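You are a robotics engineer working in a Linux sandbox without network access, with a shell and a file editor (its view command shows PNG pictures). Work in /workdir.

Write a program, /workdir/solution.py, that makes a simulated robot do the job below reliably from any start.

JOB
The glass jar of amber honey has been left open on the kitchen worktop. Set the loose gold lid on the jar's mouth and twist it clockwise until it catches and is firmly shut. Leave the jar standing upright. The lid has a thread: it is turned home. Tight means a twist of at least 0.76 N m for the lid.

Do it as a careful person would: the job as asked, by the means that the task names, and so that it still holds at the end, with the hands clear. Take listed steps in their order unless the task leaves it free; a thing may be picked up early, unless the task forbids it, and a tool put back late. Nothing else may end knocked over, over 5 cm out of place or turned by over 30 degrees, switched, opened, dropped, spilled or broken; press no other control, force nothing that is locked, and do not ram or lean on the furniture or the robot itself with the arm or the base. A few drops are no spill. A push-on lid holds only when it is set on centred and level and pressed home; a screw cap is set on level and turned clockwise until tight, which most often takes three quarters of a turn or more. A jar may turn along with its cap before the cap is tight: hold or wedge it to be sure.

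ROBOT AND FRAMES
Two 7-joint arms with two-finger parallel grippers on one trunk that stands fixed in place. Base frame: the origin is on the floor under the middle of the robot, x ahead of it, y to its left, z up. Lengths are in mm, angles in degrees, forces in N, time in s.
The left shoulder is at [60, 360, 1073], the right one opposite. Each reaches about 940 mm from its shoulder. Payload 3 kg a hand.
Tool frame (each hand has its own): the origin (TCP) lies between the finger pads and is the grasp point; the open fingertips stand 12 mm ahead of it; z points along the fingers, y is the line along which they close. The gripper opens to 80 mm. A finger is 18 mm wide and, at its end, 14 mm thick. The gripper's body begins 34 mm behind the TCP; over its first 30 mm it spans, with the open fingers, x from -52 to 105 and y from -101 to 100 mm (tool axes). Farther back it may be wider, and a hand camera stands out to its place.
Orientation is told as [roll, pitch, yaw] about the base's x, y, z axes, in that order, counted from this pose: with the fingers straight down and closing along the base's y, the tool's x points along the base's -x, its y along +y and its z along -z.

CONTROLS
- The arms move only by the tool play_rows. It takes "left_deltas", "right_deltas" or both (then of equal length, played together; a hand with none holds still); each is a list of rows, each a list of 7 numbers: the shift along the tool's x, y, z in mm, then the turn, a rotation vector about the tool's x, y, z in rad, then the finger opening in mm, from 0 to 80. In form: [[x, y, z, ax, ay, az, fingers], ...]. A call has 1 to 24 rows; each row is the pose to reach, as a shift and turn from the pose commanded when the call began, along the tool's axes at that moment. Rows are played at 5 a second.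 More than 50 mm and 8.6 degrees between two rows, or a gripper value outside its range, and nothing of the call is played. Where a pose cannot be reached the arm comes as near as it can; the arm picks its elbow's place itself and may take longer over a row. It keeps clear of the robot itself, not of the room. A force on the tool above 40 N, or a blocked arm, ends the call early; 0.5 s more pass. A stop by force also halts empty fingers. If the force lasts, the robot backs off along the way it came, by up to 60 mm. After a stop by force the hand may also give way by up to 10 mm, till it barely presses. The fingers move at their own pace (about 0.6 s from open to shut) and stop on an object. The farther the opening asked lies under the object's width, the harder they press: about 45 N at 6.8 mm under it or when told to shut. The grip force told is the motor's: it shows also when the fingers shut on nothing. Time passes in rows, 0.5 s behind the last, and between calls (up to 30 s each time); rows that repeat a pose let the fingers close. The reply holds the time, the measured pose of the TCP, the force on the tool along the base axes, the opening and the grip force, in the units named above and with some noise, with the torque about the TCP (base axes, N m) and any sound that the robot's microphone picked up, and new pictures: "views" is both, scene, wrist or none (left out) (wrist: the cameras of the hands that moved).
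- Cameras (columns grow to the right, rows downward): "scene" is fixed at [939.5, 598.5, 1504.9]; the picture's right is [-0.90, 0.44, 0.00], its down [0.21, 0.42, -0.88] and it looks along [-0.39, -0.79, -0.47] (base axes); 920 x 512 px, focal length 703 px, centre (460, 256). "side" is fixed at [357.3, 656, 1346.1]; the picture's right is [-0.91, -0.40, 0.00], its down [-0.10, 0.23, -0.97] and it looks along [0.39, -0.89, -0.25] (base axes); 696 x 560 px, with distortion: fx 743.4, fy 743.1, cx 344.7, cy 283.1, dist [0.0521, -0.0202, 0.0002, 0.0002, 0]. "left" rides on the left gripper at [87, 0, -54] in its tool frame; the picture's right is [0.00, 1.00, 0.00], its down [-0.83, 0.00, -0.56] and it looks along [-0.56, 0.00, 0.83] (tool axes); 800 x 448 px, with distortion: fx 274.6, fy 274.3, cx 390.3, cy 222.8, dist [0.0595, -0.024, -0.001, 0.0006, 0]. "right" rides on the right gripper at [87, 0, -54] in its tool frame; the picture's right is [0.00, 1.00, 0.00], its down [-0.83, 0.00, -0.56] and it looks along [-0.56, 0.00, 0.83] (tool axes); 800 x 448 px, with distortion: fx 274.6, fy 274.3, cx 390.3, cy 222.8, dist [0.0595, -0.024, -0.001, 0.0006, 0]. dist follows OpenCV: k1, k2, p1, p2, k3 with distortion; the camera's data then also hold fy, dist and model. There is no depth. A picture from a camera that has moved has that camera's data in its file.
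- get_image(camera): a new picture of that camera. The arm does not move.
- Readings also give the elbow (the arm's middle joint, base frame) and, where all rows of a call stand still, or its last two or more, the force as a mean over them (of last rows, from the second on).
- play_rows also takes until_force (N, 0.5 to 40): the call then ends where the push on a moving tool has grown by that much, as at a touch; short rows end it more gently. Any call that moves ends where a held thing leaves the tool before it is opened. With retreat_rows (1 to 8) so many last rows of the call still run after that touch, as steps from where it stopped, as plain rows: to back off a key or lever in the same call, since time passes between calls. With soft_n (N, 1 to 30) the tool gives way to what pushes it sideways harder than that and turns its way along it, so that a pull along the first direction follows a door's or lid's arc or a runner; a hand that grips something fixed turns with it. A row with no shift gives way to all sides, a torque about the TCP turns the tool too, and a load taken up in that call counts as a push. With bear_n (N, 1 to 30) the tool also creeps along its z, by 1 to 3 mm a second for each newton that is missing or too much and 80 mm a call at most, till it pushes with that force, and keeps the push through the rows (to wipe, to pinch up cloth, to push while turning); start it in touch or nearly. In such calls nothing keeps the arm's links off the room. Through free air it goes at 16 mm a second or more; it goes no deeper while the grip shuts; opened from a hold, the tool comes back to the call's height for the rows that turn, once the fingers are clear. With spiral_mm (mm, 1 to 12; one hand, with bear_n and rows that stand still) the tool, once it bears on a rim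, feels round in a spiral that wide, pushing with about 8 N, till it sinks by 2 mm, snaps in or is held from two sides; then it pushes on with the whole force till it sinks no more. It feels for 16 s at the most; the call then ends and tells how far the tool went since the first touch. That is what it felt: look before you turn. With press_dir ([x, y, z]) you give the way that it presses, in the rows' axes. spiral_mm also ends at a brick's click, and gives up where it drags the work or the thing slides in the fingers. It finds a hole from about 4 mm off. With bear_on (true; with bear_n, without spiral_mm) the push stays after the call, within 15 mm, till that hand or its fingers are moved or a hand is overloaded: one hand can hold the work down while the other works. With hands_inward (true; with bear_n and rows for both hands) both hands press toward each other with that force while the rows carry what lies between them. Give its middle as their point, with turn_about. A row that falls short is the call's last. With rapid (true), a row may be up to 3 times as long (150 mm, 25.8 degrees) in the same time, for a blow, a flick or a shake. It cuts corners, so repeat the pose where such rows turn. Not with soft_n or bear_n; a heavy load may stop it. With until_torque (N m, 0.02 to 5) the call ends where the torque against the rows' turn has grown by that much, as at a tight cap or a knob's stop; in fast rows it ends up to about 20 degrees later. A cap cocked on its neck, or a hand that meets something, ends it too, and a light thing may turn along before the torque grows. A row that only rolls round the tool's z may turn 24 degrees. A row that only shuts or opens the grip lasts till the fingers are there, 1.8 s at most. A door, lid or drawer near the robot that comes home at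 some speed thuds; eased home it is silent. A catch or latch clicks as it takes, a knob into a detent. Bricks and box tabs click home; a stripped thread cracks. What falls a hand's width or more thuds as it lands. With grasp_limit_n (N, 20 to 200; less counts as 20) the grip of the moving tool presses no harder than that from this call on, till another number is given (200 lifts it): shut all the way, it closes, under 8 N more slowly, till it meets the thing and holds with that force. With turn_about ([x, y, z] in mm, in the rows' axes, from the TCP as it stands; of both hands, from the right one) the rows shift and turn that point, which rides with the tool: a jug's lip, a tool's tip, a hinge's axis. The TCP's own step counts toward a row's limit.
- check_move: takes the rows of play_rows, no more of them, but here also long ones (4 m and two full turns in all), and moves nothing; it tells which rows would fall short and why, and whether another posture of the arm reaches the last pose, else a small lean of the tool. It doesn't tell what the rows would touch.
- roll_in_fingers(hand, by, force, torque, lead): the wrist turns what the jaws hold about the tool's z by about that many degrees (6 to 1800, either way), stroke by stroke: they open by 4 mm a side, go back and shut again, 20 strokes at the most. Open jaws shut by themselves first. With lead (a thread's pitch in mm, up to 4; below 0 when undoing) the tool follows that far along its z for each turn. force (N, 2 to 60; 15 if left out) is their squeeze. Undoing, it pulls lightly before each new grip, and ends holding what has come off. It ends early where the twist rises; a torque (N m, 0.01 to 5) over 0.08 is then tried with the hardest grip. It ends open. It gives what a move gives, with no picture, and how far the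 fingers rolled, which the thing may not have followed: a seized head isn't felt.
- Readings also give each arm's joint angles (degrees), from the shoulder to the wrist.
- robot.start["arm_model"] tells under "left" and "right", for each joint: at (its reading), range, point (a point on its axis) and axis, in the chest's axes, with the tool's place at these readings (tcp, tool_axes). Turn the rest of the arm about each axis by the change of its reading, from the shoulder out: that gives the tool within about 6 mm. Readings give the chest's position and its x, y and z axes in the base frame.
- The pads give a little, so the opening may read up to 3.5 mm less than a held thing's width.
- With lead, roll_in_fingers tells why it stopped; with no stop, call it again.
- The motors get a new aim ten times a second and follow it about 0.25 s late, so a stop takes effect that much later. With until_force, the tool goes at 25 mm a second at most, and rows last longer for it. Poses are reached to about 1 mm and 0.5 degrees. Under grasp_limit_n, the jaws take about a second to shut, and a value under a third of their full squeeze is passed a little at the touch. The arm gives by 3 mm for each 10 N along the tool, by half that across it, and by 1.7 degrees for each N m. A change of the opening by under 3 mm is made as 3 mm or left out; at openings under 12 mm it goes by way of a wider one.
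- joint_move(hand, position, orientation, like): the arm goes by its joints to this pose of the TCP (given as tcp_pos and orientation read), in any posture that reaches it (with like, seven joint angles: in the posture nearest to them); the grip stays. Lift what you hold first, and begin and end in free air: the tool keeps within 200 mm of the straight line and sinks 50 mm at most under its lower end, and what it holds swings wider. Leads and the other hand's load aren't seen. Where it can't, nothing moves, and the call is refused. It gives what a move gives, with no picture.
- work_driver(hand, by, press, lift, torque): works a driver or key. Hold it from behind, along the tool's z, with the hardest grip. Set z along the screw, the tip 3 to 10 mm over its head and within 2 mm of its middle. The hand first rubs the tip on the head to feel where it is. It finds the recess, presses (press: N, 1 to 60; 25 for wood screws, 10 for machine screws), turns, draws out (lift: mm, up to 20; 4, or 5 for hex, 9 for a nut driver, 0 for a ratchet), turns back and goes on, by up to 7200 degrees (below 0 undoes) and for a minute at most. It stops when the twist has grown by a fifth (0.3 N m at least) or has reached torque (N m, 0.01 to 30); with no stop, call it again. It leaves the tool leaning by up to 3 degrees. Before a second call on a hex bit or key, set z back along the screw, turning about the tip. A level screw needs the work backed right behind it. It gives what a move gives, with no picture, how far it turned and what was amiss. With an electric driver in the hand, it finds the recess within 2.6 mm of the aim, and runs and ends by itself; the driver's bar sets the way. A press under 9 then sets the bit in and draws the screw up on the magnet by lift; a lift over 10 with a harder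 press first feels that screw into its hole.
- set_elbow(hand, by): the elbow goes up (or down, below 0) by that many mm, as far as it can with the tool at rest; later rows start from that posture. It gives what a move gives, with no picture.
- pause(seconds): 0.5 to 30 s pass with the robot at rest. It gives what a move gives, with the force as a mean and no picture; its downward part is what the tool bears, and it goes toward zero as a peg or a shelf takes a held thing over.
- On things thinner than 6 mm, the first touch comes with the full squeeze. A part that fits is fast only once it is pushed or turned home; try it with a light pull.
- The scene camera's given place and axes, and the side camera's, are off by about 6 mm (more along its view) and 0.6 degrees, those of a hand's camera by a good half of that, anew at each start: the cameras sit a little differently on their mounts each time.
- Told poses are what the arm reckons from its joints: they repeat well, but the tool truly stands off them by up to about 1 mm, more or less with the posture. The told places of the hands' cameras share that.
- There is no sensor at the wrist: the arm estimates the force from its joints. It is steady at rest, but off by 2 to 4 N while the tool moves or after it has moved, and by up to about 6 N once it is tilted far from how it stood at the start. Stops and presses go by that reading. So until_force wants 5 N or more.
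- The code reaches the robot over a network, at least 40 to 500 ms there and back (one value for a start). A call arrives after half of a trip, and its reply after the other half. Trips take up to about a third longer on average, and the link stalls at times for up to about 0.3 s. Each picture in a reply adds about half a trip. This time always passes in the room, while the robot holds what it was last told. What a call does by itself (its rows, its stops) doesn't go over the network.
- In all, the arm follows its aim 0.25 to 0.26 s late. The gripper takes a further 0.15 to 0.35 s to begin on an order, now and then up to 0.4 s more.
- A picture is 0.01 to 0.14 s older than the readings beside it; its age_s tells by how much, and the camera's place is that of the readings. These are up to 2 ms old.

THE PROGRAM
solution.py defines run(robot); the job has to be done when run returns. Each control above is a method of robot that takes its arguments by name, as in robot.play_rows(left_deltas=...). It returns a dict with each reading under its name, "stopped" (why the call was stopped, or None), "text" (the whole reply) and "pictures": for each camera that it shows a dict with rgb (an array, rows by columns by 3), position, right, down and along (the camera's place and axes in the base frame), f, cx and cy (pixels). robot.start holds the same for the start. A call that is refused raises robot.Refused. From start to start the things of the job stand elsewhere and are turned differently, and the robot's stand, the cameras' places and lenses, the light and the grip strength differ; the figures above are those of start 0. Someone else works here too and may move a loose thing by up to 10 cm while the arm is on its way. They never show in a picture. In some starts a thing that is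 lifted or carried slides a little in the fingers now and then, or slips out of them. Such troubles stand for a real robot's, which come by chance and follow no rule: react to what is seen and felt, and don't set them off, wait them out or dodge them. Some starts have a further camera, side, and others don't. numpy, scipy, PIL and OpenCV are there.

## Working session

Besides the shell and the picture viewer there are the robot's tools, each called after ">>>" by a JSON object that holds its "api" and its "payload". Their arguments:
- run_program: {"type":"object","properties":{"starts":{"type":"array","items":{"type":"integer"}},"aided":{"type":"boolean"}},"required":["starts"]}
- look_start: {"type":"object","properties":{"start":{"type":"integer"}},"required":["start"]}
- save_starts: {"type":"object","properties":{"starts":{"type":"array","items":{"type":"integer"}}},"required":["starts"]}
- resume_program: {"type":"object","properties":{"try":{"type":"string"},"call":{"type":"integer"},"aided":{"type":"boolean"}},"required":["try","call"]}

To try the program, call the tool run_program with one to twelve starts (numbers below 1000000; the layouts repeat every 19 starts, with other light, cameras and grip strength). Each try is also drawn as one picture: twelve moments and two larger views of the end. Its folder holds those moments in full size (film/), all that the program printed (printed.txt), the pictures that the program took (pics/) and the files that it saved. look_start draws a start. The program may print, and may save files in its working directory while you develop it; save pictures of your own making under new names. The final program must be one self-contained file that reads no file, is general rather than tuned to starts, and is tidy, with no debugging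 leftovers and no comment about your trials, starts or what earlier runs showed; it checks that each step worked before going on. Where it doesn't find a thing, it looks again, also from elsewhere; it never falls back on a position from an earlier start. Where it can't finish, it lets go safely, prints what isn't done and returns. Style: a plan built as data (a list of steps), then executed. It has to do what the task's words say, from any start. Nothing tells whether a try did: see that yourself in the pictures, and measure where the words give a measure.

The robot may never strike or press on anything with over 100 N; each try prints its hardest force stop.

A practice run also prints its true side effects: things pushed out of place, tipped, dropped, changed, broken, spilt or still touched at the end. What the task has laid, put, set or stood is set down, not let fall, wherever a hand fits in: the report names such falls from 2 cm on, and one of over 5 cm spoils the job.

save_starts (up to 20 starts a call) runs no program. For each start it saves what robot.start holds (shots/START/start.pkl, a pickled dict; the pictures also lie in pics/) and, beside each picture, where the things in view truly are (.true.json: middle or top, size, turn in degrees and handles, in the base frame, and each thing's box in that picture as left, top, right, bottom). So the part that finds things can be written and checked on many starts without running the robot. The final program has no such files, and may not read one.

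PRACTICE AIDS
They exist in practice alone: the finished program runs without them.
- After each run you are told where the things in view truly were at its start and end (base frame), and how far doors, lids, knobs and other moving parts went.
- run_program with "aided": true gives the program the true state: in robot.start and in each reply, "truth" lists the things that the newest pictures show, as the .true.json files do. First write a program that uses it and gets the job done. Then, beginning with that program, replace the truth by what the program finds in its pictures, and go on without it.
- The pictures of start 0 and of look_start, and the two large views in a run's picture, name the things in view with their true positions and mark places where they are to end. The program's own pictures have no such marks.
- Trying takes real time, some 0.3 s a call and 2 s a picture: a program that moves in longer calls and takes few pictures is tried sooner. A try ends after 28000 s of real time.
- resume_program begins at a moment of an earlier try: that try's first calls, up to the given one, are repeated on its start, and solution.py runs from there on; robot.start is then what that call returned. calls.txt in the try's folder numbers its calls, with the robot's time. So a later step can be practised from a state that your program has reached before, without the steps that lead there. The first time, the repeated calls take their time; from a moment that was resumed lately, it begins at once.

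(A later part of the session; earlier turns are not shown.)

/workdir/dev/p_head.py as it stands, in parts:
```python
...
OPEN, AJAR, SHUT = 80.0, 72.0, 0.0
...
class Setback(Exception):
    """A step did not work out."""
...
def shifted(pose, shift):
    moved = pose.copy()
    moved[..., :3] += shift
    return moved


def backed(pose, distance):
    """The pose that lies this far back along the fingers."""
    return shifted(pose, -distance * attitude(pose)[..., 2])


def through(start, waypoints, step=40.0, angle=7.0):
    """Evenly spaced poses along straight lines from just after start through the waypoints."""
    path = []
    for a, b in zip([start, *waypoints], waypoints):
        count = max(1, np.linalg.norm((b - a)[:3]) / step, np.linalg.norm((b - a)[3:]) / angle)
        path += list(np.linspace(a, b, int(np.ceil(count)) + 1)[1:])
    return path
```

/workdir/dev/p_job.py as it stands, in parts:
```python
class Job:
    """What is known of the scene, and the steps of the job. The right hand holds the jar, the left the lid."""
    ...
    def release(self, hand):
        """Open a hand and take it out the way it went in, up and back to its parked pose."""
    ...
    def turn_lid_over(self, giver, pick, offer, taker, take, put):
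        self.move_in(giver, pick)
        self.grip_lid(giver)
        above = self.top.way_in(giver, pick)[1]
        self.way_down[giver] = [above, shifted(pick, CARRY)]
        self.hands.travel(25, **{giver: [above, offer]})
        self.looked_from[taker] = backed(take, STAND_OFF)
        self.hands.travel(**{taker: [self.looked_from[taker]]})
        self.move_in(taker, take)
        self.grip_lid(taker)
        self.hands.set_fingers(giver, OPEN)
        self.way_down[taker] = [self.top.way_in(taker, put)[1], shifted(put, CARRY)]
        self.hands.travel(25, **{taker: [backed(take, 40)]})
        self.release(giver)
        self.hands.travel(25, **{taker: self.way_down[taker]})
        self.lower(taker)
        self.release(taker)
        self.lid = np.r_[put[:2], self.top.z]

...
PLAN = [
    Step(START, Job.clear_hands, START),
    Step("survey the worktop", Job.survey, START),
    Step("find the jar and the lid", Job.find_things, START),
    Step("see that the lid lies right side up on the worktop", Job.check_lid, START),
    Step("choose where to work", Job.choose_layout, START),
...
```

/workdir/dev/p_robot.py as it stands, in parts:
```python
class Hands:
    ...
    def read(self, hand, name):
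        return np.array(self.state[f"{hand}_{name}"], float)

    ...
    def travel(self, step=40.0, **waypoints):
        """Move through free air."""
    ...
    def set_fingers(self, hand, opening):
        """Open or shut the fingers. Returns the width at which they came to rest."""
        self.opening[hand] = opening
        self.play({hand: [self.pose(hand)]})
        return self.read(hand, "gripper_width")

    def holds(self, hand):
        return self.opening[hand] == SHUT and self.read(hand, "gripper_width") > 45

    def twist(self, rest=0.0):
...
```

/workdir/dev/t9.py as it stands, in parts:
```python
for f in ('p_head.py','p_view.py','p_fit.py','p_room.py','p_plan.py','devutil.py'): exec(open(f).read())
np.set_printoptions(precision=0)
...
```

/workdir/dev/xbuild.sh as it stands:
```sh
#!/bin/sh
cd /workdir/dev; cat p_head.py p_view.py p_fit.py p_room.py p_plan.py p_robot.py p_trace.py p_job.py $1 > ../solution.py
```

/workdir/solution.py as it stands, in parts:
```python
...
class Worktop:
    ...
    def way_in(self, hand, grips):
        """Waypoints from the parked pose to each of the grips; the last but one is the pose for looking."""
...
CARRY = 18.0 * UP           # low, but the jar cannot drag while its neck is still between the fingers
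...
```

View /workdir/runs/029_start315/film.png

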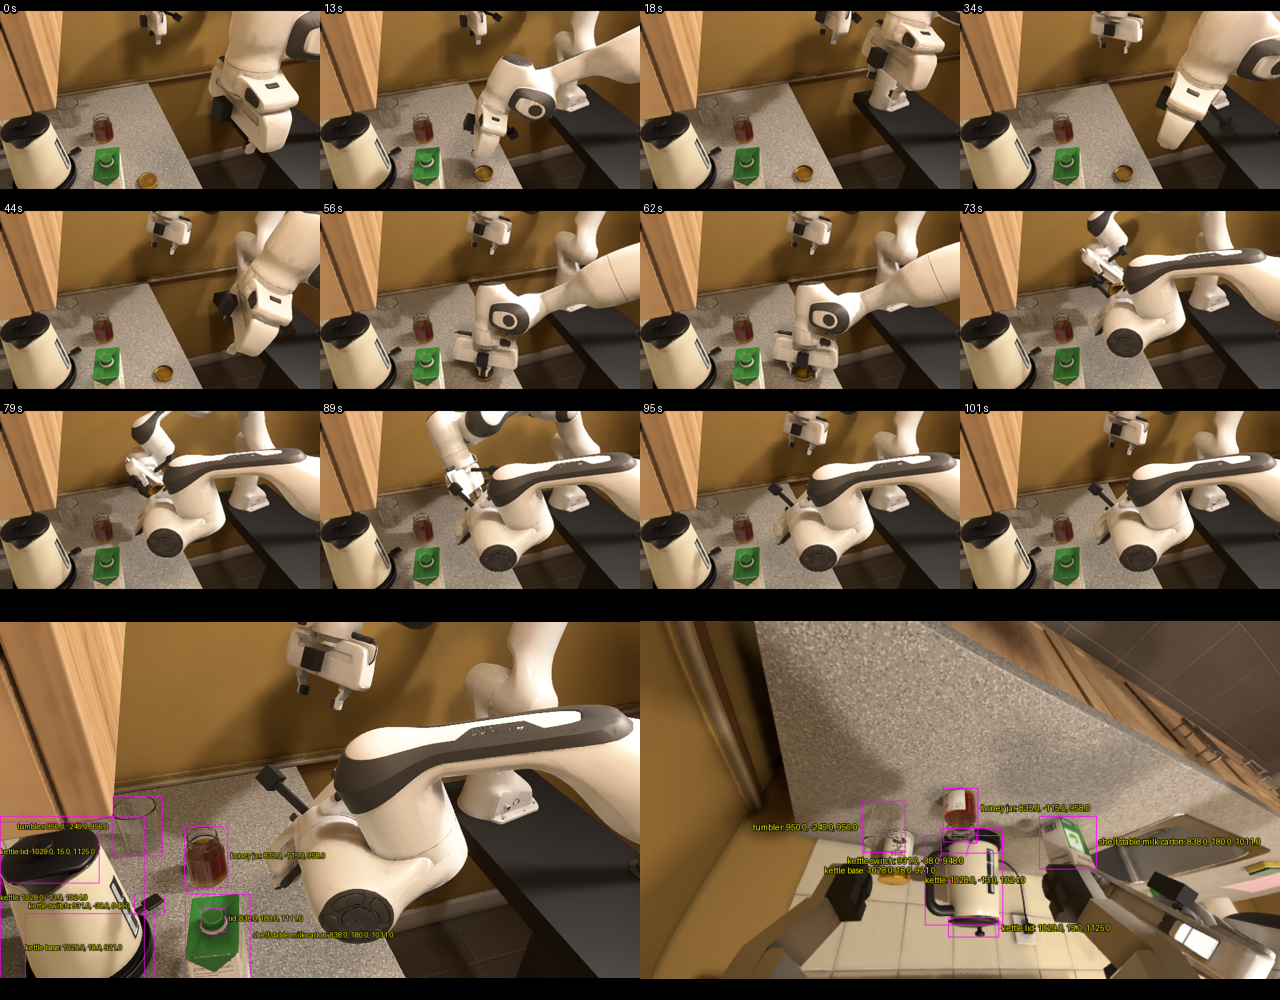

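```bash
cd /workdir/dev; python3 - <<'EOF'
import re
def sub(f,a,b):
    s=open(f).read(); assert s.count(a)==1,(f,a,s.count(a)); open(f,'w').write(s.replace(a,b))
sub('p_head.py','step=40.0, angle=7.0','step=40.0, angle=6.0')
sub('p_robot.py','''        return self.opening[hand] == SHUT and self.read(hand, "gripper_width") > 45
''','''        return self.read(hand, "finger_force") > 10 and self.read(hand, "gripper_width") > 45
''')
sub('p_job.py','''        self.hands.set_fingers(giver, OPEN)
        self.way_down[taker] = [self.top.way_in(taker, put)[1], shifted(put, CARRY)]
        self.hands.travel(25, **{taker: [backed(take, 40)]})
        self.release(giver)
        self.hands.travel(25, **{taker: self.way_down[taker]})
''','''        self.hands.set_fingers(giver, OPEN)
        self.hands.travel(25, **{giver: [backed(offer, 40)]})
        self.release(giver)
        self.way_down[taker] = [self.top.way_in(taker, put)[1], shifted(put, CARRY)]
        self.hands.travel(25, **{taker: self.way_down[taker]})
''')
EOF
cat > x_fault4.py <<'EOF'

_run = run
def run(robot):
    n = Counter()
    init, hollow, chk = Job.__init__, Job.lid_is_hollow, Job.check_lid
    def f(self, robot): init(self, robot); self.lid_lifted = True
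    def g(self, *a):
        n['p'] += 1; h = hollow(self, *a); print('hollow', h); return h or n['p'] == 1
    def c(self):
        chk(self); n['c'] += 1
        if n['c'] == 1: raise Setback('injected: now on its back')
    Job.__init__, Job.lid_is_hollow = f, g
    i = [s.action for s in PLAN].index(chk); PLAN[i] = PLAN[i]._replace(action=c)
    _run(robot)
EOF
./xbuild.sh x_fault4.py; python3 -m py_compile ../solution.py; python3 t9.py | cut -c1-200
```

```text
0 625.0 jar [755. -74.] lid [822.  40.] hold [695. -75. 962. -95. -82.   0.] pick [-15.  22.   0.] carry ('right', array([ 0., 10.,  0.]), array([-30.,   2.,  18.])) [ 16. 105.  48.] 1.2
1 575.0 jar [726. -59.] lid [730. 106.] hold [726. -64. 960. -85. -82.   0.] pick [-15.  22.   0.] carry None [24. 45.  0.] 0.9
2 575.0 jar [ 799. -131.] lid [730.  71.] hold [645. -75. 960. -95. -82.   0.] pick [ 0. 22.  0.] carry ('right', array([ 0., 10.,  0.]), array([-77.,  30.,  18.])) [ 21. 115.  29.] 1.0
3 521.0 jar [803. 113.] lid [680. 140.] hold [651. -45. 961. -95. -82.   0.] pick [ 0. 22.  0.] carry ('left', array([45., 30.,  0.]), array([-76., -76.,  18.])) [ 24. 100.   9.] 1.4
4 575.0 jar [806.  76.] lid [688.  40.] hold [705. -75. 961. -85. -82.   0.] pick [-60.  22.   0.] carry ('right', array([15., 40.,  0.]), array([-18., -96.,  18.])) [24. 29. 35.] 0.7
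5 477.0 jar [600. -65.] lid [499.  40.] hold [ 599.  -70.  961. -105.  -82.    0.] pick [-75.  22.   0.] carry None [24. 21.  0.] 0.6
6 573.0 jar [823.  55.] lid [730.  -2.] hold [643. -75. 961. -95. -82.   0.] pick [-90.  22.   0.] carry ('right', array([15., 40.,  0.]), array([ -22., -161.,   18.])) [20. 56. 35.] 0.9
7 575.0 jar [ 705. -181.] lid [768.  40.] hold [645. -75. 960. -95. -82.   0.] pick [-30.  22.   0.] carry ('right', array([0., 0., 0.]), array([-30.,  56.,  18.])) [ 18. 103.  60.] 1.6
8 525.0 jar [791.  65.] lid [570.  40.] hold [625. -75. 959. -95. -82.   0.] pick [-75.  22.   0.] carry ('right', array([30., 30.,  0.]), array([-83., -68.,  18.])) [24. 34. 35.] 0.8
9 625.0 jar [798. -79.] lid [662.  40.] hold [695. -75. 962. -95. -82.   0.] pick [-75.  22.   0.] carry ('right', array([ 0., 20.,  0.]), array([-52.,   4.,  18.])) [24. 45. 58.] 0.6
10 575.0 jar [757. -52.] lid [786.  40.] hold [ 644.  -75.  960. -105.  -82.    0.] pick [-15.  22.   0.] carry ('right', array([ 0., 10.,  0.]), array([-56.,  -9.,  18.])) [ 20. 120.  38.] 1.7
11 575.0 jar [ 835. -115.] lid [730. 125.] hold [705. -75. 960. -85. -82.   0.] pick [-15.  22.   0.] carry ('right', array([ 0., 20.,  0.]), array([-65.,  22.,  18.])) [20. 58. 37.] 1.4
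12 625.0 jar [843. -86.] lid [849.  40.] hold [695. -75. 961. -95. -82.   0.] pick [-15.  30.   0.] carry ('right', array([ 0., 30.,  0.]), array([-74.,   8.,  18.])) [ 17. 121.  48.] 1.6
13 523.0 jar [ 748. -163.] lid [680.  90.] hold [653. -75. 962. -95. -82.   0.] pick [-15.  22.   0.] carry ('right', array([ 0., 20.,  0.]), array([-48.,  46.,  18.])) [24. 89. 67.] 1.3
14 475.0 jar [755.  -7.] lid [571.  40.] hold [605. -75. 960. -95. -82.   0.] pick [-75.  22.   0.] carry ('left', array([ 0., 20.,  0.]), array([-75., -32.,  18.])) [24. 43. 31.] 0.8
15 575.0 jar [ 881. -119.] lid [730.  86.] hold [705. -75. 960. -85. -82.   0.] pick [-15.  22.   0.] carry ('right', array([ 0., 40.,  0.]), array([-88.,  24.,  18.])) [23. 64. 42.] 1.3
16 575.0 jar [ 851. -103.] lid [730. 143.] hold [705. -75. 960. -85. -82.   0.] pick [ 0. 22.  0.] carry ('right', array([ 0., 30.,  0.]), array([-73.,  16.,  18.])) [24. 60. 47.] 1.6
17 625.0 jar [ 801. -155.] lid [861.  40.] hold [695. -75. 962. -95. -82.   0.] pick [-15.  30.   0.] carry ('right', array([ 0., 10.,  0.]), array([-53.,  42.,  18.])) [ 10. 129.  33.] 1.5
18 475.0 jar [ 626. -100.] lid [531.  40.] hold [575. -75. 961. -95. -82.   0.] pick [-75.  22.   0.] carry ('right', array([0., 0., 0.]), array([-26.,  15.,  18.])) [24. 37. 41.] 0.7
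```

>>> {"api": "run_program", "payload": {"starts": [1,13,2,14], "aided": true}}

```text
start 1: the program ran to its end; ended at 442 s after 238 calls; force stops 1, the hardest at 40 N; side effects: none; picture: runs/030_start1/film.png
truly, at the start (base frame, mm): honey jar middle [726.0, -59.0, 958.0], turned -179.0 degrees; lid middle [838.0, 230.0, 1111.0], turned -100.0 degrees; shelf stable milk carton middle [838.0, 230.0, 1011.0], turned -100.0 degrees; lid middle [730.0, 106.0, 917.0], turned 90.0 degrees; kettle lid middle [1029.0, 65.0, 1125.0], turned to -0.0 degrees (shut 0.0, open 82.0); kettle switch middle [931.0, 12.0, 948.0], turned to 0.0 degrees (shut 0.0, open 14.0)
truly, at the end (base frame, mm): honey jar middle [728.0, -61.0, 958.0], turned 177.0 degrees; lid middle [838.0, 230.0, 1111.0], turned -100.0 degrees; lid middle [728.0, -61.0, 1003.0], turned 158.0 degrees; shelf stable milk carton middle [838.0, 230.0, 1011.0], turned -100.0 degrees; tumbler middle [950.0, -264.0, 956.0], turned 90.0 degrees
truly, parts that move: kettle lid turns from 0 (shut) to 82 (open) degrees: -0 at the start, -0 to -0 on the way, -0 at the end; kettle switch turns from 0 (shut) to 14 (open) degrees: 0 at the start, 0 to 0 on the way, 0 at the end; kitchen unit cupboard door turns from 0 (shut) to 94 (open) degrees: 0 at the start, 0 to 0 on the way, 0 at the end
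hollow False
Could not see that the lid lies right side up on the worktop: injected: now on its back.
hollow True
Could not see that the lid lies right side up on the worktop: the move was stopped: stopped in row 2 (left hand): the held thing left the tool; the commanded pose is now the measured one.
hollow False
Could not tighten the lid: the turn was stopped.
The jar stands upright, and its lid is shut with a twist of 1.09 N m.

start 13: the program ran to its end; ended at 430 s after 179 calls; force stops 0; side effects: none; picture: runs/030_start13/film.png
truly, at the start (base frame, mm): honey jar middle [748.0, -163.0, 958.0], turned -29.0 degrees; lid middle [788.0, 230.0, 1111.0], turned -100.0 degrees; lid middle [680.0, 90.0, 917.0], turned 90.0 degrees; shelf stable milk carton middle [788.0, 230.0, 1011.0], turned -100.0 degrees; kettle lid middle [979.0, 65.0, 1125.0], turned to -0.0 degrees (shut 0.0, open 82.0); kettle switch middle [881.0, 12.0, 948.0], turned to 0.0 degrees (shut 0.0, open 14.0)
truly, at the end (base frame, mm): honey jar middle [748.0, -163.0, 958.0], turned -29.0 degrees; lid middle [788.0, 230.0, 1111.0], turned -100.0 degrees; shelf stable milk carton middle [788.0, 230.0, 1011.0], turned -100.0 degrees; lid middle [809.0, 141.0, 917.0], turned -63.0 degrees
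truly, parts that move: kettle lid turns from 0 (shut) to 82 (open) degrees: -0 at the start, -0 to -0 on the way, -0 at the end; kettle switch turns from 0 (shut) to 14 (open) degrees: 0 at the start, 0 to 0 on the way, 0 at the end; kitchen unit cupboard door turns from 0 (shut) to 94 (open) degrees: 0 at the start, 0 to 0 on the way, 0 at the end
hollow False
Could not see that the lid lies right side up on the worktop: injected: now on its back.
hollow True
Could not see that the lid lies right side up on the worktop: the move was stopped: stopped in row 18 (right hand): the held thing left the tool; the commanded pose is now the measured one.
Could not choose where to work: there is no room to work on the jar.
Could not choose where to work: there is no room to work on the jar.
Could not choose where to work: there is no room to work on the jar.
Could not choose where to work: there is no room to work on the jar.
Could not choose where to work: there is no room to work on the jar.
Could not choose where to work: there is no room to work on the jar.
Not done: choose where to work; bring the lid within reach of the left hand; bring the jar within reach of both hands; hold the jar; bring the lid over the jar; set the lid on the mouth; see that the lid sits level; turn the lid until it catches; tighten the lid; let go of the jar; see that the shut jar stands.

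start 2: the program ran to its end; ended at 366 s after 171 calls; force stops 0; side effects: none; picture: runs/030_start2/film.png
truly, at the start (base frame, mm): honey jar middle [799.0, -131.0, 958.0], turned -152.0 degrees; lid middle [838.0, 180.0, 1111.0], turned -100.0 degrees; shelf stable milk carton middle [838.0, 180.0, 1011.0], turned -100.0 degrees; lid middle [730.0, 71.0, 917.0], turned 90.0 degrees
truly, at the end (base frame, mm): honey jar middle [707.0, -65.0, 958.0], turned -161.0 degrees; lid middle [838.0, 180.0, 1111.0], turned -100.0 degrees; lid middle [707.0, -65.0, 1003.0], turned -160.0 degrees; shelf stable milk carton middle [838.0, 180.0, 1011.0], turned -100.0 degrees; tumbler middle [950.0, -299.0, 956.0], turned 90.0 degrees
truly, parts that move: kettle lid turns from 0 (shut) to 82 (open) degrees: -0 at the start, -0 to -0 on the way, -0 at the end; kettle switch turns from 0 (shut) to 14 (open) degrees: 0 at the start, 0 to 0 on the way, 0 at the end
hollow False
Could not see that the lid lies right side up on the worktop: injected: now on its back.
hollow True
The jar stands upright, and its lid is shut with a twist of 1.32 N m.

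start 14: the program ran to its end; ended at 302 s after 154 calls; force stops 0; side effects: none; picture: runs/030_start14/film.png
truly, at the start (base frame, mm): honey jar middle [755.0, -7.0, 958.0], turned -153.0 degrees; lid middle [738.0, 230.0, 1111.0], turned -100.0 degrees; shelf stable milk carton middle [738.0, 230.0, 1011.0], turned -100.0 degrees; kettle lid middle [928.0, 65.0, 1125.0], turned to -0.0 degrees (shut 0.0, open 82.0); lid middle [571.0, 40.0, 917.0], turned 90.0 degrees; tumbler middle [791.0, -330.0, 956.0], turned 90.0 degrees; kettle switch middle [831.0, 13.0, 948.0], turned to 0.0 degrees (shut 0.0, open 14.0); kettle middle [928.0, 37.0, 1024.0], turned -90.0 degrees
truly, at the end (base frame, mm): honey jar middle [601.0, -10.0, 958.0], turned -156.0 degrees; lid middle [738.0, 230.0, 1111.0], turned -100.0 degrees; shelf stable milk carton middle [738.0, 230.0, 1011.0], turned -100.0 degrees; lid middle [601.0, -10.0, 1003.0], turned 174.0 degrees; tumbler middle [791.0, -330.0, 956.0], turned 90.0 degrees
truly, parts that move: kettle lid turns from 0 (shut) to 82 (open) degrees: -0 at the start, -0 to -0 on the way, -0 at the end; kettle switch turns from 0 (shut) to 14 (open) degrees: 0 at the start, 0 to 0 on the way, 0 at the end; kitchen unit cupboard door turns from 0 (shut) to 94 (open) degrees: 0 at the start, 0 to 0 on the way, 0 at the end
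hollow False
Could not see that the lid lies right side up on the worktop: the move was stopped: stopped in row 16 (right hand): the held thing left the tool; the commanded pose is now the measured one.
hollow False
Could not see that the lid lies right side up on the worktop: injected: now on its back.
hollow False
The jar stands upright, and its lid is shut with a twist of 1.17 N m.
```

```bash
cd /workdir/runs; for s in 1 13 14; do echo "#### $s"; grep -n -B9 -A4 "^Could.*held thing" 030_start$s/trace.txt | sed 's/E \[.*J/J/' | cut -c1-200; done
```

```text
#### 1
80-   165.8 left  [ 654.3   16.9 1139.2   89.9  -90.    45.1] err [-0.7 -0.2  0.7 -0.2  0.  -0.1] F [-0.8  0.3  1.5] Tz 0.03 0.56 w 58.6 46.6 J [  5  19  11 106  96  76  99] 
81-   167.0 right [ 655.4    0.  1139.   -90.1  -80.1   45.3] err [-0.7 -0.3  1.   0.   0.   0. ] F [ 2.4  0.2 -1.2] Tz 0.09 0.6 w 80.0 0.1 J [-22  21  47 108  89  53  10] 
82-   168.2 right [ 649.6  -39.5 1144.   -90.2  -80.1   45.3] err [-0.5 -0.1  0.1 -0.2 -0.1  0.3] F [ 1.5 -0.4  0. ] Tz -0.05 0.46 w 80.0 0.0 J [-27  16  46 112  89  58  10] 
83-   169.0 right [ 649.7  -39.4 1144.   -90.1  -80.1   45.3] err [0.1 0.1 0.  0.1 0.  0. ] F [ 1.4 -0.4  0.1] Tz -0.06 0.46 w 80.0 0.0 J [-27  16  46 112  89  58  10] 
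84-   174.4 right [ 575.3 -205.2 1179.4   -9.1   -9.8   13.4] err [  0.3  44.8   0.4 -34.1 -29.8  13.4] F [ 1.3  1.  -0.9] Tz -0.07 0.14 w 80.0 0.0 J [-33  -3  43 105  18  83  15] 
85-   176.8 right [ 575.1 -250.  1178.8   25.    19.8   -0.1] err [ 0.1  0.  -0.2 -0.  -0.2 -0.1] F [ 1.4 -0.6  0.1] Tz 0.1 0.04 w 80.0 0.0 J [-30 -22  37 126  23  54 -30] 
86-   178.4 right [ 574.9 -250.1 1178.8   24.8   19.8   -0.2] err [0. 0. 0. 0. 0. 0.] F [0.7 0.1 0.6] Tz 0.07 -0.04 w 80.0 0.0 J [ -1 -17  11 127  10  51 -20] 
87-   183.8 left  [655.6 120.2 966.6  60.1   0.2  -0.2] err [ 0.6  0.2 24.6  0.1  0.2 -0.2] F [-1.1 -0.9 -0.4] Tz 0.02 -0.06 w 58.2 44.4 J [ 23  22  -1 104   0  53  82] 
88-   185.1 left  [654.8 120.1 941.6  60.1  -0.2   0.1] err [-0.2  0.1 -0.4  0.1 -0.2  0.1] F [ 0.3 -0.3 -0.4] Tz -0.04 0.02 w 48.5 0.1 J [ 23  24  -1 105   1  51  82] stopped in row 2 (left hand): th
89:Could not see that the lid lies right side up on the worktop: the move was stopped: stopped in row 2 (left hand): the held thing left the tool; the commanded pose is now the measured one
90-== take the hands clear
91-   186.5 left  [654.5 120.3 941.5  60.1  -0.2   0.1] err [-0.3  0.2 -0.1  0.   0.   0. ] F [ 1.4  0.6 -0.9] Tz -0.03 0.02 w 79.6 0.1 J [ 23  24  -1 105   1  51  82] 
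92-   191.9 left  [ 574.4  249.2 1179.3  -25.2   19.9    0.3] err [-0.6 -0.8  0.3 -0.2 -0.1  0.3] F [ 1.6 -0.4 -1.2] Tz -0.08 0.12 w 79.6 0.1 J [ 25 -18 -13 127   0  50 -13] 
93-   192.7 left  [ 575.9  250.3 1179.5  -25.    19.9   -0.3] err [ 0.9  0.3  0.5 -0.  -0.1 -0.3] F [ 0.3  1.7 -1.8] Tz -0.09 0.14 w 79.6 0.0 J [ 25 -17 -13 127   1  51 -14] 
#### 13
70-probe 2.8861131698674853
71-   153.1 right [602.7  61.4 955.9   0.2  -0.    0. ] err [ 0.6  0.7  0.7  0.2 -0.   0. ] F [-0.9  0.9 -1.1] Tz -0.24 -0.06 w 0.0 30.1 J [ 18  33  24  92 -15  58  46] 
72-   154.9 right [602.8  61.1 955.2   0.2  -0.    0. ] err [ 0.1 -0.3 -0.7  0.   0.   0. ] F [-0.4 -0.4  0.2] Tz -0.24 -0.03 w 79.9 0.0 J [ 18  33  24  92 -15  58  46] 
73-   157.2 right [602.2  61.2 925.   -0.3  -0.1   0. ] err [ 0.1  0.5 -0.2 -0.3 -0.1  0. ] F [1.3 1.8 0.1] Tz -0.26 0.08 w 79.9 0.0 J [ 18  35  23  93 -16  55  48] 
74-   159.1 right [602.2  61.1 925.1  -0.3  -0.1   0. ] err [ 0.  -0.1  0.1  0.   0.   0. ] F [1.2 1.9 0.3] Tz -0.26 0.08 w 58.6 38.2 J [ 18  35  23  93 -16  55  48] 
75-   164.7 right [ 597.9   17.5 1130.8  -62.8  -62.6   31.6] err [  0.9  17.5  -9.4  27.2  27.4 -13.4] F [3.1 2.3 1.7] Tz -0.19 0.18 w 57.5 34.6 J [ -9  16  34 106  66  65  33] 
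76-   167.0 right [ 597.1    0.1 1140.3  -89.7  -90.    44.9] err [ 0.1  0.1  0.1  0.3  0.  -0.1] F [1.9 1.5 1.7] Tz -0.16 -0.02 w 57.5 34.9 J [-19  14  40 117  96  69   5] 
77-   TEXT ['heard: thud']
78-   171.1 left  [ 564.   156.2 1156.2   45.1  -47.    27.4] err [-33.   60.2  16.  -44.9  43.  -17.6] F [ 1.2  1.6 -0.9] Tz -0.01 0.14 w 79.9 0.0 J [  8  26   3  73  30 124  75] stopped in row 18 (r
79:Could not see that the lid lies right side up on the worktop: the move was stopped: stopped in row 18 (right hand): the held thing left the tool; the commanded pose is now the measured one
80-== take the hands clear
81-   172.1 left  [ 563.9  156.1 1156.3   45.1  -47.    27.4] err [-0.1 -0.1  0.1  0.   0.   0. ] F [ 0.7  1.  -0.1] Tz -0.04 0.08 w 79.9 0.1 J [  8  26   3  73  30 124  75] 
82-   177.2 left  [ 516.5  250.2 1180.2  -24.7   20.2    0.1] err [-0.5  0.2 -0.   0.3  0.2  0.1] F [-0.3  0.1  1.1] Tz -0.1 0.02 w 79.9 0.1 J [ 17 -28  -4 136   2  51 -13] 
83-   179.0 right [ 597.5    0.3 1140.2  -89.7  -89.9   44.9] err [ 0.1 -0.1  0.1 -0.1  0.   0. ] F [1.9 1.2 2.8] Tz -0.09 0.02 w 79.9 0.1 J [-19  14  40 117  96  69   5] 
#### 14
21-    37.6 right [ 570.7   40.4 1005.1    0.3    0.1    0.2] err [ 0.  -0.1  0.  -0.1  0.   0. ] F [-0.3 -2.1  2.1] Tz 0.12 0.0 w 0.0 27.5 J [ 10  24  32 100 -14  60  47] 
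22-    42.3 right [570.8  39.5 936.5  -0.2   0.1   0.1] err [ 0.3  0.3 16.4 -0.2  0.1  0.1] F [-0.6 -2.1  2.6] Tz 0.09 0.24 w 0.0 27.4 J [ 12  29  29 103 -17  52  49] stopped in row 20 (right hand): t
23-probe 15.422879591880815
24-    43.4 right [569.9  39.2 954.4  -0.1  -0.1  -0.4] err [-0.6  0.   0.3 -0.1 -0.1 -0.4] F [-0.7 -1.2 -1. ] Tz 0.16 0.07 w 0.0 27.2 J [ 12  27  30 102 -16  55  48] 
25-    44.8 right [570.4  39.6 954.4  -0.1  -0.2  -0.1] err [ 0.5  0.4  0.  -0.  -0.1  0.3] F [-0.9 -1.2 -0.7] Tz 0.15 -0.05 w 79.9 0.0 J [ 12  27  30 102 -16  55  48] 
26-    47.2 right [570.3  39.1 924.   -0.    0.2  -0.1] err [-0.2 -0.1 -0.1 -0.   0.2 -0.1] F [-0.6 -1.4  0.8] Tz 0.15 0.21 w 79.9 0.0 J [ 13  30  28 104 -18  51  49] 
27-    49.1 right [570.4  39.2 924.1   0.    0.3   0. ] err [0.1 0.1 0.1 0.  0.1 0.1] F [-0.2 -1.4  0.8] Tz 0.15 0.22 w 58.7 35.0 J [ 13  30  28 104 -18  51  49] 
28-   TEXT ['heard: thud']
29-    53.1 right [ 566.5   25.5 1118.8  -30.4  -30.7   15.1] err [ 11.5  25.5 -20.3  59.6  59.3 -29.9] F [ 0.7 -0.2 -1.6] Tz 0.16 0.06 w 0.0 25.2 J [ 0 19 32 94 25 75 50] stopped in row 16 (right han
30:Could not see that the lid lies right side up on the worktop: the move was stopped: stopped in row 16 (right hand): the held thing left the tool; the commanded pose is now the measured one
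31-== take the hands clear
32-    54.6 right [ 566.4   25.2 1118.7  -30.3  -30.7   15.1] err [-0.1 -0.3 -0.1  0.1  0.   0. ] F [ 0.2 -0.3 -1.5] Tz 0.16 0.14 w 79.9 0.0 J [ 0 19 32 94 25 75 50] 
33-    59.4 right [ 474.5 -250.4 1179.3   25.    19.8    0.2] err [-0.5 -0.4  0.2 -0.  -0.2  0.2] F [-0.1 -1.5  0.2] Tz 0.21 0.16 w 79.9 0.1 J [ -4 -36  15 142  17  56 -23] 
34-    60.6 right [ 474.5 -250.4 1179.5   24.9   19.8    0.1] err [0. 0. 0. 0. 0. 0.] F [-0.5 -1.2  1.6] Tz 0.16 0.12 w 79.9 0.1 J [  7 -35   6 142  10  54 -17] 
```

```bash
cd /workdir/runs; grep -n -A75 "== tighten the lid" 030_start1/trace.txt | sed 's/E \[.*J/J/' | cut -c1-220 | head -90
```

```text
161:== tighten the lid
162-   303.0 left  [ 727.7  -60.8 1007.1  -30.    21.9   -0.1] err [ 0.5  0.4  0.3 -0.  -0.1 -0.1] F [ 2.1 -1.1 -0.7] Tz 0.07 0.61 w 72.0 0.1 J [38 37 -7 82  5 40  0] 
163-   306.8 left  [ 728.   -60.7 1007.2  -30.1   21.9    0.1] err [ 0.2 -0.1  0.1 -0.   0.   0.2] F [ 3.   0.8 -1.1] Tz 0.13 0.62 w 58.4 46.7 J [38 37 -7 82  5 40  0] 
164-   308.2 left  [ 727.9  -60.8 1007.2  -32.4   21.9    0. ] err [-0.1 -0.1  0.   0.2 -0.  -0.1] F [ 2.1  0.6 -1.3] Tz 0.2 0.53 w 58.6 46.9 J [37 37 -6 82  5 40 -3] 
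165-twist 0.1
166-   309.6 left  [ 728.   -60.9 1007.2  -35.2   21.8   -0.2] err [ 0.1 -0.2  0.  -0.1 -0.1 -0.3] F [ 1.9 -1.6 -2.4] Tz -0.01 0.63 w 58.4 46.6 J [36 37 -5 82  6 40 -7] 
167-twist -0.05
168-   311.0 left  [ 727.9  -60.9 1007.1  -37.8   21.9   -0.1] err [-0.  -0.1 -0.1 -0.3 -0.  -0.2] F [ 1.4  0.7 -0.4] Tz 0.06 0.58 w 58.4 46.6 J [ 35  37  -3  82   6  40 -10] 
169-twist 0.01
170-   312.4 left  [ 727.7  -60.8 1007.1  -39.9   22.1   -0.1] err [-0.2 -0.  -0.   0.1  0.2 -0.2] F [ 1.2  0.5 -0.9] Tz -0.04 0.52 w 58.4 46.6 J [ 34  36  -2  82   7  40 -12] 
171-twist -0.02
172-   313.8 left  [ 727.7  -60.9 1007.1  -42.4   22.1    0. ] err [-0.2 -0.1 -0.   0.2  0.2 -0.1] F [ 2.  -2.5 -0.5] Tz 0.01 0.53 w 58.4 46.7 J [ 33  36  -1  82   7  40 -15] 
173-twist 0.01
174-   315.2 left  [ 727.8  -61.2 1007.1  -45.    21.8    0.2] err [-0.  -0.4 -0.   0.  -0.1  0.1] F [0.8 1.  0.1] Tz -0.16 0.52 w 58.4 46.8 J [ 32  37   0  81   8  41 -18] 
175-twist -0.08
176-   316.6 left  [ 727.6  -60.6 1007.   -47.8   21.9    0. ] err [-0.2  0.2 -0.1 -0.3 -0.  -0.1] F [ 0.4 -1.7  0.9] Tz -0.04 0.69 w 58.4 47.1 J [ 31  37   1  81   8  41 -22] 
177-twist -0.1
178-   318.0 left  [ 727.5  -60.7 1007.   -50.    21.9    0.2] err [-0.3  0.2 -0.1  0.  -0.   0.1] F [-0.4 -1.4  0.2] Tz 0.11 0.61 w 58.4 46.5 J [ 30  37   2  81   8  42 -24] 
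179-twist 0.02
180-   319.4 left  [ 727.6  -60.6 1006.9  -52.3   21.9    0.1] err [-0.1  0.3 -0.2  0.3 -0.   0. ] F [ 0.1  0.1 -0.5] Tz 0.11 0.57 w 58.4 46.8 J [ 29  37   3  81   9  42 -27] 
181-twist 0.04
182-   320.8 left  [ 727.6  -60.7 1006.9  -55.4   21.9    0.1] err [-0.1  0.2 -0.2 -0.3 -0.   0. ] F [ 0.4  0.2 -2. ] Tz 0.14 0.59 w 58.4 46.9 J [ 28  37   4  80   9  43 -30] 
183-twist 0.04
184-   322.2 left  [ 727.8  -61.  1006.8  -57.5   21.8    0. ] err [ 0.1 -0.1 -0.3  0.  -0.1 -0.1] F [-0.9  0.2 -1.9] Tz 0.18 0.53 w 58.4 46.7 J [ 27  38   5  79  10  44 -33] 
185-twist 0.09
186-   324.3 left  [ 727.7  -61.1 1006.9  -60.1   21.9    0.1] err [ 0.1 -0.2 -0.1 -0.  -0.   0. ] F [ 1.  -1.  -1.1] Tz 0.14 0.58 w 58.4 47.0 J [ 26  38   6  79  10  44 -36] 
187-twist 0.05
188-   325.7 left  [ 727.6  -61.3 1006.9  -62.4   21.9    0.3] err [-0.  -0.4 -0.1  0.1 -0.   0.2] F [ 1.5  0.1 -3.9] Tz 0.16 0.62 w 58.4 46.0 J [ 26  38   7  79  10  45 -38] 
189-twist 0.04
190-   327.1 left  [ 728.   -61.  1006.9  -65.    21.9    0. ] err [ 0.4 -0.  -0.1  0.  -0.1 -0. ] F [-1.1 -1.4 -3.8] Tz 0.23 0.6 w 58.4 46.3 J [ 25  39   8  78  10  46 -41] 
191-twist 0.08
192-   328.5 left  [ 727.6  -60.9 1006.8  -67.5   21.9   -0.2] err [ 0.   0.1 -0.2  0.1 -0.1 -0.2] F [ 1.1 -0.3 -4.8] Tz 0.04 0.68 w 58.4 46.8 J [ 24  39   9  77  11  47 -44] 
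193-twist -0.05
194-   329.9 left  [ 727.7  -61.2 1006.8  -70.2   21.9   -0.1] err [ 0.2 -0.2 -0.2 -0.2 -0.1 -0.1] F [-0.1 -0.2 -5.7] Tz 0.09 0.71 w 58.4 46.2 J [ 23  39  10  76  11  48 -47] 
195-twist -0.04
196-   331.3 left  [ 726.9  -60.9 1006.8  -72.5   21.9    0. ] err [-0.6  0.1 -0.2  0.  -0.1 -0. ] F [ 2.7 -0.8 -7.4] Tz -0.09 0.81 w 58.4 46.0 J [ 22  40  10  76  11  49 -49] 
197-twist -0.18
198-   332.7 left  [ 727.3  -60.7 1007.2  -74.7   21.9    0. ] err [-0.2  0.3  0.2  0.3 -0.1 -0. ] F [ 0.9 -2.  -5.2] Tz 0.06 0.8 w 58.2 45.8 J [ 22  40  11  75  11  50 -51] 
199-twist -0.1
200-   334.1 left  [ 727.4  -61.2 1006.8  -77.8   22.1    0. ] err [-0.  -0.1 -0.2 -0.3  0.1 -0. ] F [ 1.3 -0.2 -4.1] Tz 0.07 0.91 w 58.2 45.6 J [ 21  41  12  74  11  52 -54] 
201-twist -0.16
202-   335.5 left  [ 727.2  -61.1 1007.   -80.1   21.9    0. ] err [-0.2 -0.   0.1 -0.1 -0.1 -0. ] F [ 1.9 -0.5 -5.8] Tz 0.04 0.93 w 58.2 45.9 J [ 21  41  12  73  11  53 -57] 
203-twist -0.18
204-   336.9 left  [ 727.4  -61.2 1007.1  -82.2   21.9    0.1] err [ 0.  -0.1  0.2  0.4 -0.1  0.1] F [ 0.7 -0.4 -5.4] Tz -0.11 0.92 w 58.2 45.5 J [ 20  42  13  72  11  54 -59] 
205-twist -0.25
206-   338.3 left  [ 727.4  -61.  1007.2  -85.2   21.9    0. ] err [ 0.1  0.1  0.3 -0.2 -0.1 -0. ] F [-1.9 -0.2 -4.5] Tz -0.13 0.78 w 58.2 46.1 J [ 20  43  14  70  11  56 -62] 
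207-twist -0.19
208-   339.7 left  [ 727.   -61.1 1006.7  -87.3   22.1    0. ] err [-0.3  0.  -0.2  0.2  0.1 -0. ] F [-0.6 -0.3 -4.4] Tz 0.08 0.75 w 58.2 45.9 J [ 19  43  14  70  11  57 -64] 
209-twist -0.07
210-   341.1 left  [ 727.3  -61.2 1006.8  -90.3   22.     0.1] err [ 0.  -0.  -0.1 -0.3  0.   0.1] F [-1.5  0.9 -3.3] Tz 0.13 0.7 w 58.2 46.3 J [ 19  44  15  68  10  59 -66] 
211-twist -0.02
212-   342.5 left  [ 727.1  -60.9 1006.7  -92.2   21.9   -0.1] err [-0.2  0.3 -0.2  0.3 -0.1 -0.1] F [-1.4  0.5 -3.1] Tz 0.12 0.77 w 58.2 45.7 J [ 18  45  15  67  10  60 -68] 
213-twist -0.06
214-   343.9 left  [ 727.4  -61.3 1006.7  -95.1   22.2    0.1] err [ 0.2 -0.1 -0.2 -0.1  0.2  0.1] F [-3.7  0.  -4.2] Tz 0.18 0.79 w 58.2 45.9 J [ 18  46  16  65  10  62 -71] 
215-twist -0.04
216-   345.4 left  [ 727.3  -61.3 1006.7  -97.6   21.8   -0.1] err [ 0.1 -0.1 -0.1 -0.1 -0.2 -0.1] F [-1.8 -0.3 -4.4] Tz 0.08 0.7 w 58.2 45.6 J [ 18  46  16  63  10  64 -73] 
217-twist -0.04
218-   346.8 left  [ 727.3  -61.  1006.8 -100.    22.    -0.1] err [ 0.1  0.2 -0.  -0.   0.  -0.1] F [-2.1 -0.3 -4.7] Tz 0.11 0.71 w 58.2 45.2 J [ 18  47  17  62   9  65 -75] 
219-twist -0.03
220-   349.5 left  [ 727.3  -61.  1005.1 -100.    21.8    0.6] err [ 0.   0.  -1.7  0.1 -0.2  0.6] F [ 0.   1.7 -0.4] Tz 0.14 0.71 w 72.0 0.1 J [ 18  47  17  63   9  64 -75] 
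221-released 0.1 0.1
222-   354.8 left  [ 727.4  -61.3 1010.4  -29.9   22.1   -0.1] err [ 0.2 -0.1  3.6  0.1  0.1 -0.1] F [ 3.3 -0.6 -0.1] Tz 0.01 0.68 w 72.0 0.1 J [37 36 -5 82  3 39  1] 
223-   358.6 left  [ 727.8  -60.9 1010.5  -30.    22.1    0. ] err [ 0.3  0.2  0.1  0.  -0.   0.1] F [ 4.2  1.4 -0.1] Tz 0.07 0.64 w 58.0 47.1 J [37 36 -6 82  3 40  1] 
224-   360.0 left  [ 727.8  -61.  1010.5  -32.5   22.     0.1] err [ 0.  -0.1  0.1 -0.  -0.1  0.1] F [2.3 0.9 1.2] Tz 0.22 0.53 w 57.8 46.5 J [36 36 -4 82  4 40 -2] 
225-twist 0.18
226-   361.4 left  [ 727.6  -61.1 1010.5  -35.    22.2    0.1] err [-0.2 -0.2  0.3 -0.1  0.1  0.1] F [2.8 2.4 1. ] Tz 0.11 0.55 w 57.8 46.6 J [35 36 -3 82  4 39 -5] 
227-twist 0.12
228-   362.8 left  [ 727.8  -60.8 1010.4  -37.2   22.2    0. ] err [0.1 0.1 0.3 0.  0.1 0. ] F [2.3 1.2 2.2] Tz 0.05 0.6 w 57.8 46.8 J [34 36 -2 82  5 40 -8] 
229-twist 0.06
230-   364.2 left  [ 727.7  -60.9 1010.3  -39.5   22.2    0.1] err [-0.   0.   0.3  0.2  0.1  0.1] F [1.9 2.9 3.9] Tz 0.06 0.61 w 57.8 47.0 J [ 33  36  -1  82   5  40 -11] 
231-twist 0.06
232-   365.6 left  [ 727.6  -61.  1010.3  -42.1   22.2    0. ] err [-0.1 -0.   0.4 -0.   0.1  0. ] F [2.2 1.6 3.3] Tz 0.22 0.59 w 57.8 47.3 J [ 32  36   0  82   6  40 -14] 
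233-twist 0.15
234-   367.0 left  [ 727.8  -61.1 1010.3  -44.8   22.     0. ] err [ 0.1 -0.1  0.6 -0.3 -0.1  0. ] F [1.4 3.5 1.7] Tz 0.15 0.64 w 57.8 47.0 J [ 30  36   1  82   6  41 -17] 
235-twist 0.09
236-   368.4 left  [ 727.7  -61.2 1010.2  -46.5   22.1   -0.1] err [ 0.1 -0.2  0.6  0.4  0.  -0.1] F [0.9 4.  2.5] Tz 0.06 0.62 w 57.8 47.1 J [ 30  37   2  81   7  41 -20] 
--
291:== tighten the lid
292-   409.0 left  [ 728.1  -61.3 1007.1  -29.9   22.     0.2] err [ 0.9 -0.1  0.3  0.1  0.   0.2] F [ 2.3  0.4 -0.8] Tz -0.15 0.68 w 71.6 0.0 J [35 37 -4 82  2 39  2] 
293-   412.8 left  [ 728.2  -60.8 1006.9  -29.9   22.    -0.1] err [ 0.1  0.5 -0.2 -0.  -0.  -0.3] F [ 0.9  0.  -1. ] Tz 0.04 0.65 w 58.6 46.9 J [35 36 -4 82  2 39  2] 
294-   414.2 left  [ 728.5  -60.9 1006.8  -31.1   22.1    0. ] err [ 0.3 -0.1 -0.1  1.3  0.1  0.1] F [4.  1.8 0.2] Tz 0.78 -0.04 w 58.6 46.7 J [35 37 -3 82  2 39  0] 
295-twist 0.83
296-   415.6 left  [ 727.6  -60.2 1006.9  -34.3   22.1    0. ] err [-0.5  0.6  0.   0.5  0.1  0.1] F [ 0.6  3.9 -1.4] Tz 0.83 -0.21 w 58.6 47.2 J [33 36 -2 83  3 39 -4] 
297-twist 0.94
298-   417.0 left  [ 727.6  -60.4 1007.1  -37.5   21.7   -0.1] err [-0.5  0.4  0.2 -0.4 -0.3 -0. ] F [ 1.1  2.7 -0.9] Tz 0.83 -0.22 w 58.6 46.8 J [32 36  0 82  3 40 -8] 
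299-twist 0.94
300-   418.4 left  [ 727.8  -60.4 1007.3  -39.3   22.2   -0.1] err [-0.3  0.5  0.4  0.3  0.2 -0. ] F [-0.8  3.4 -1.4] Tz 0.84 -0.28 w 58.4 45.8 J [ 31  36   1  82   4  39 -10] 
301-twist 0.98
302-   419.8 left  [ 728.5  -61.5 1007.2  -43.    21.8    0. ] err [ 0.5 -0.6  0.3 -1.  -0.2  0.1] F [ 0.  3. -1.] Tz 0.37 0.26 w 58.0 43.6 J [ 30  37   2  81   4  40 -14] 
303-twist 0.48
```

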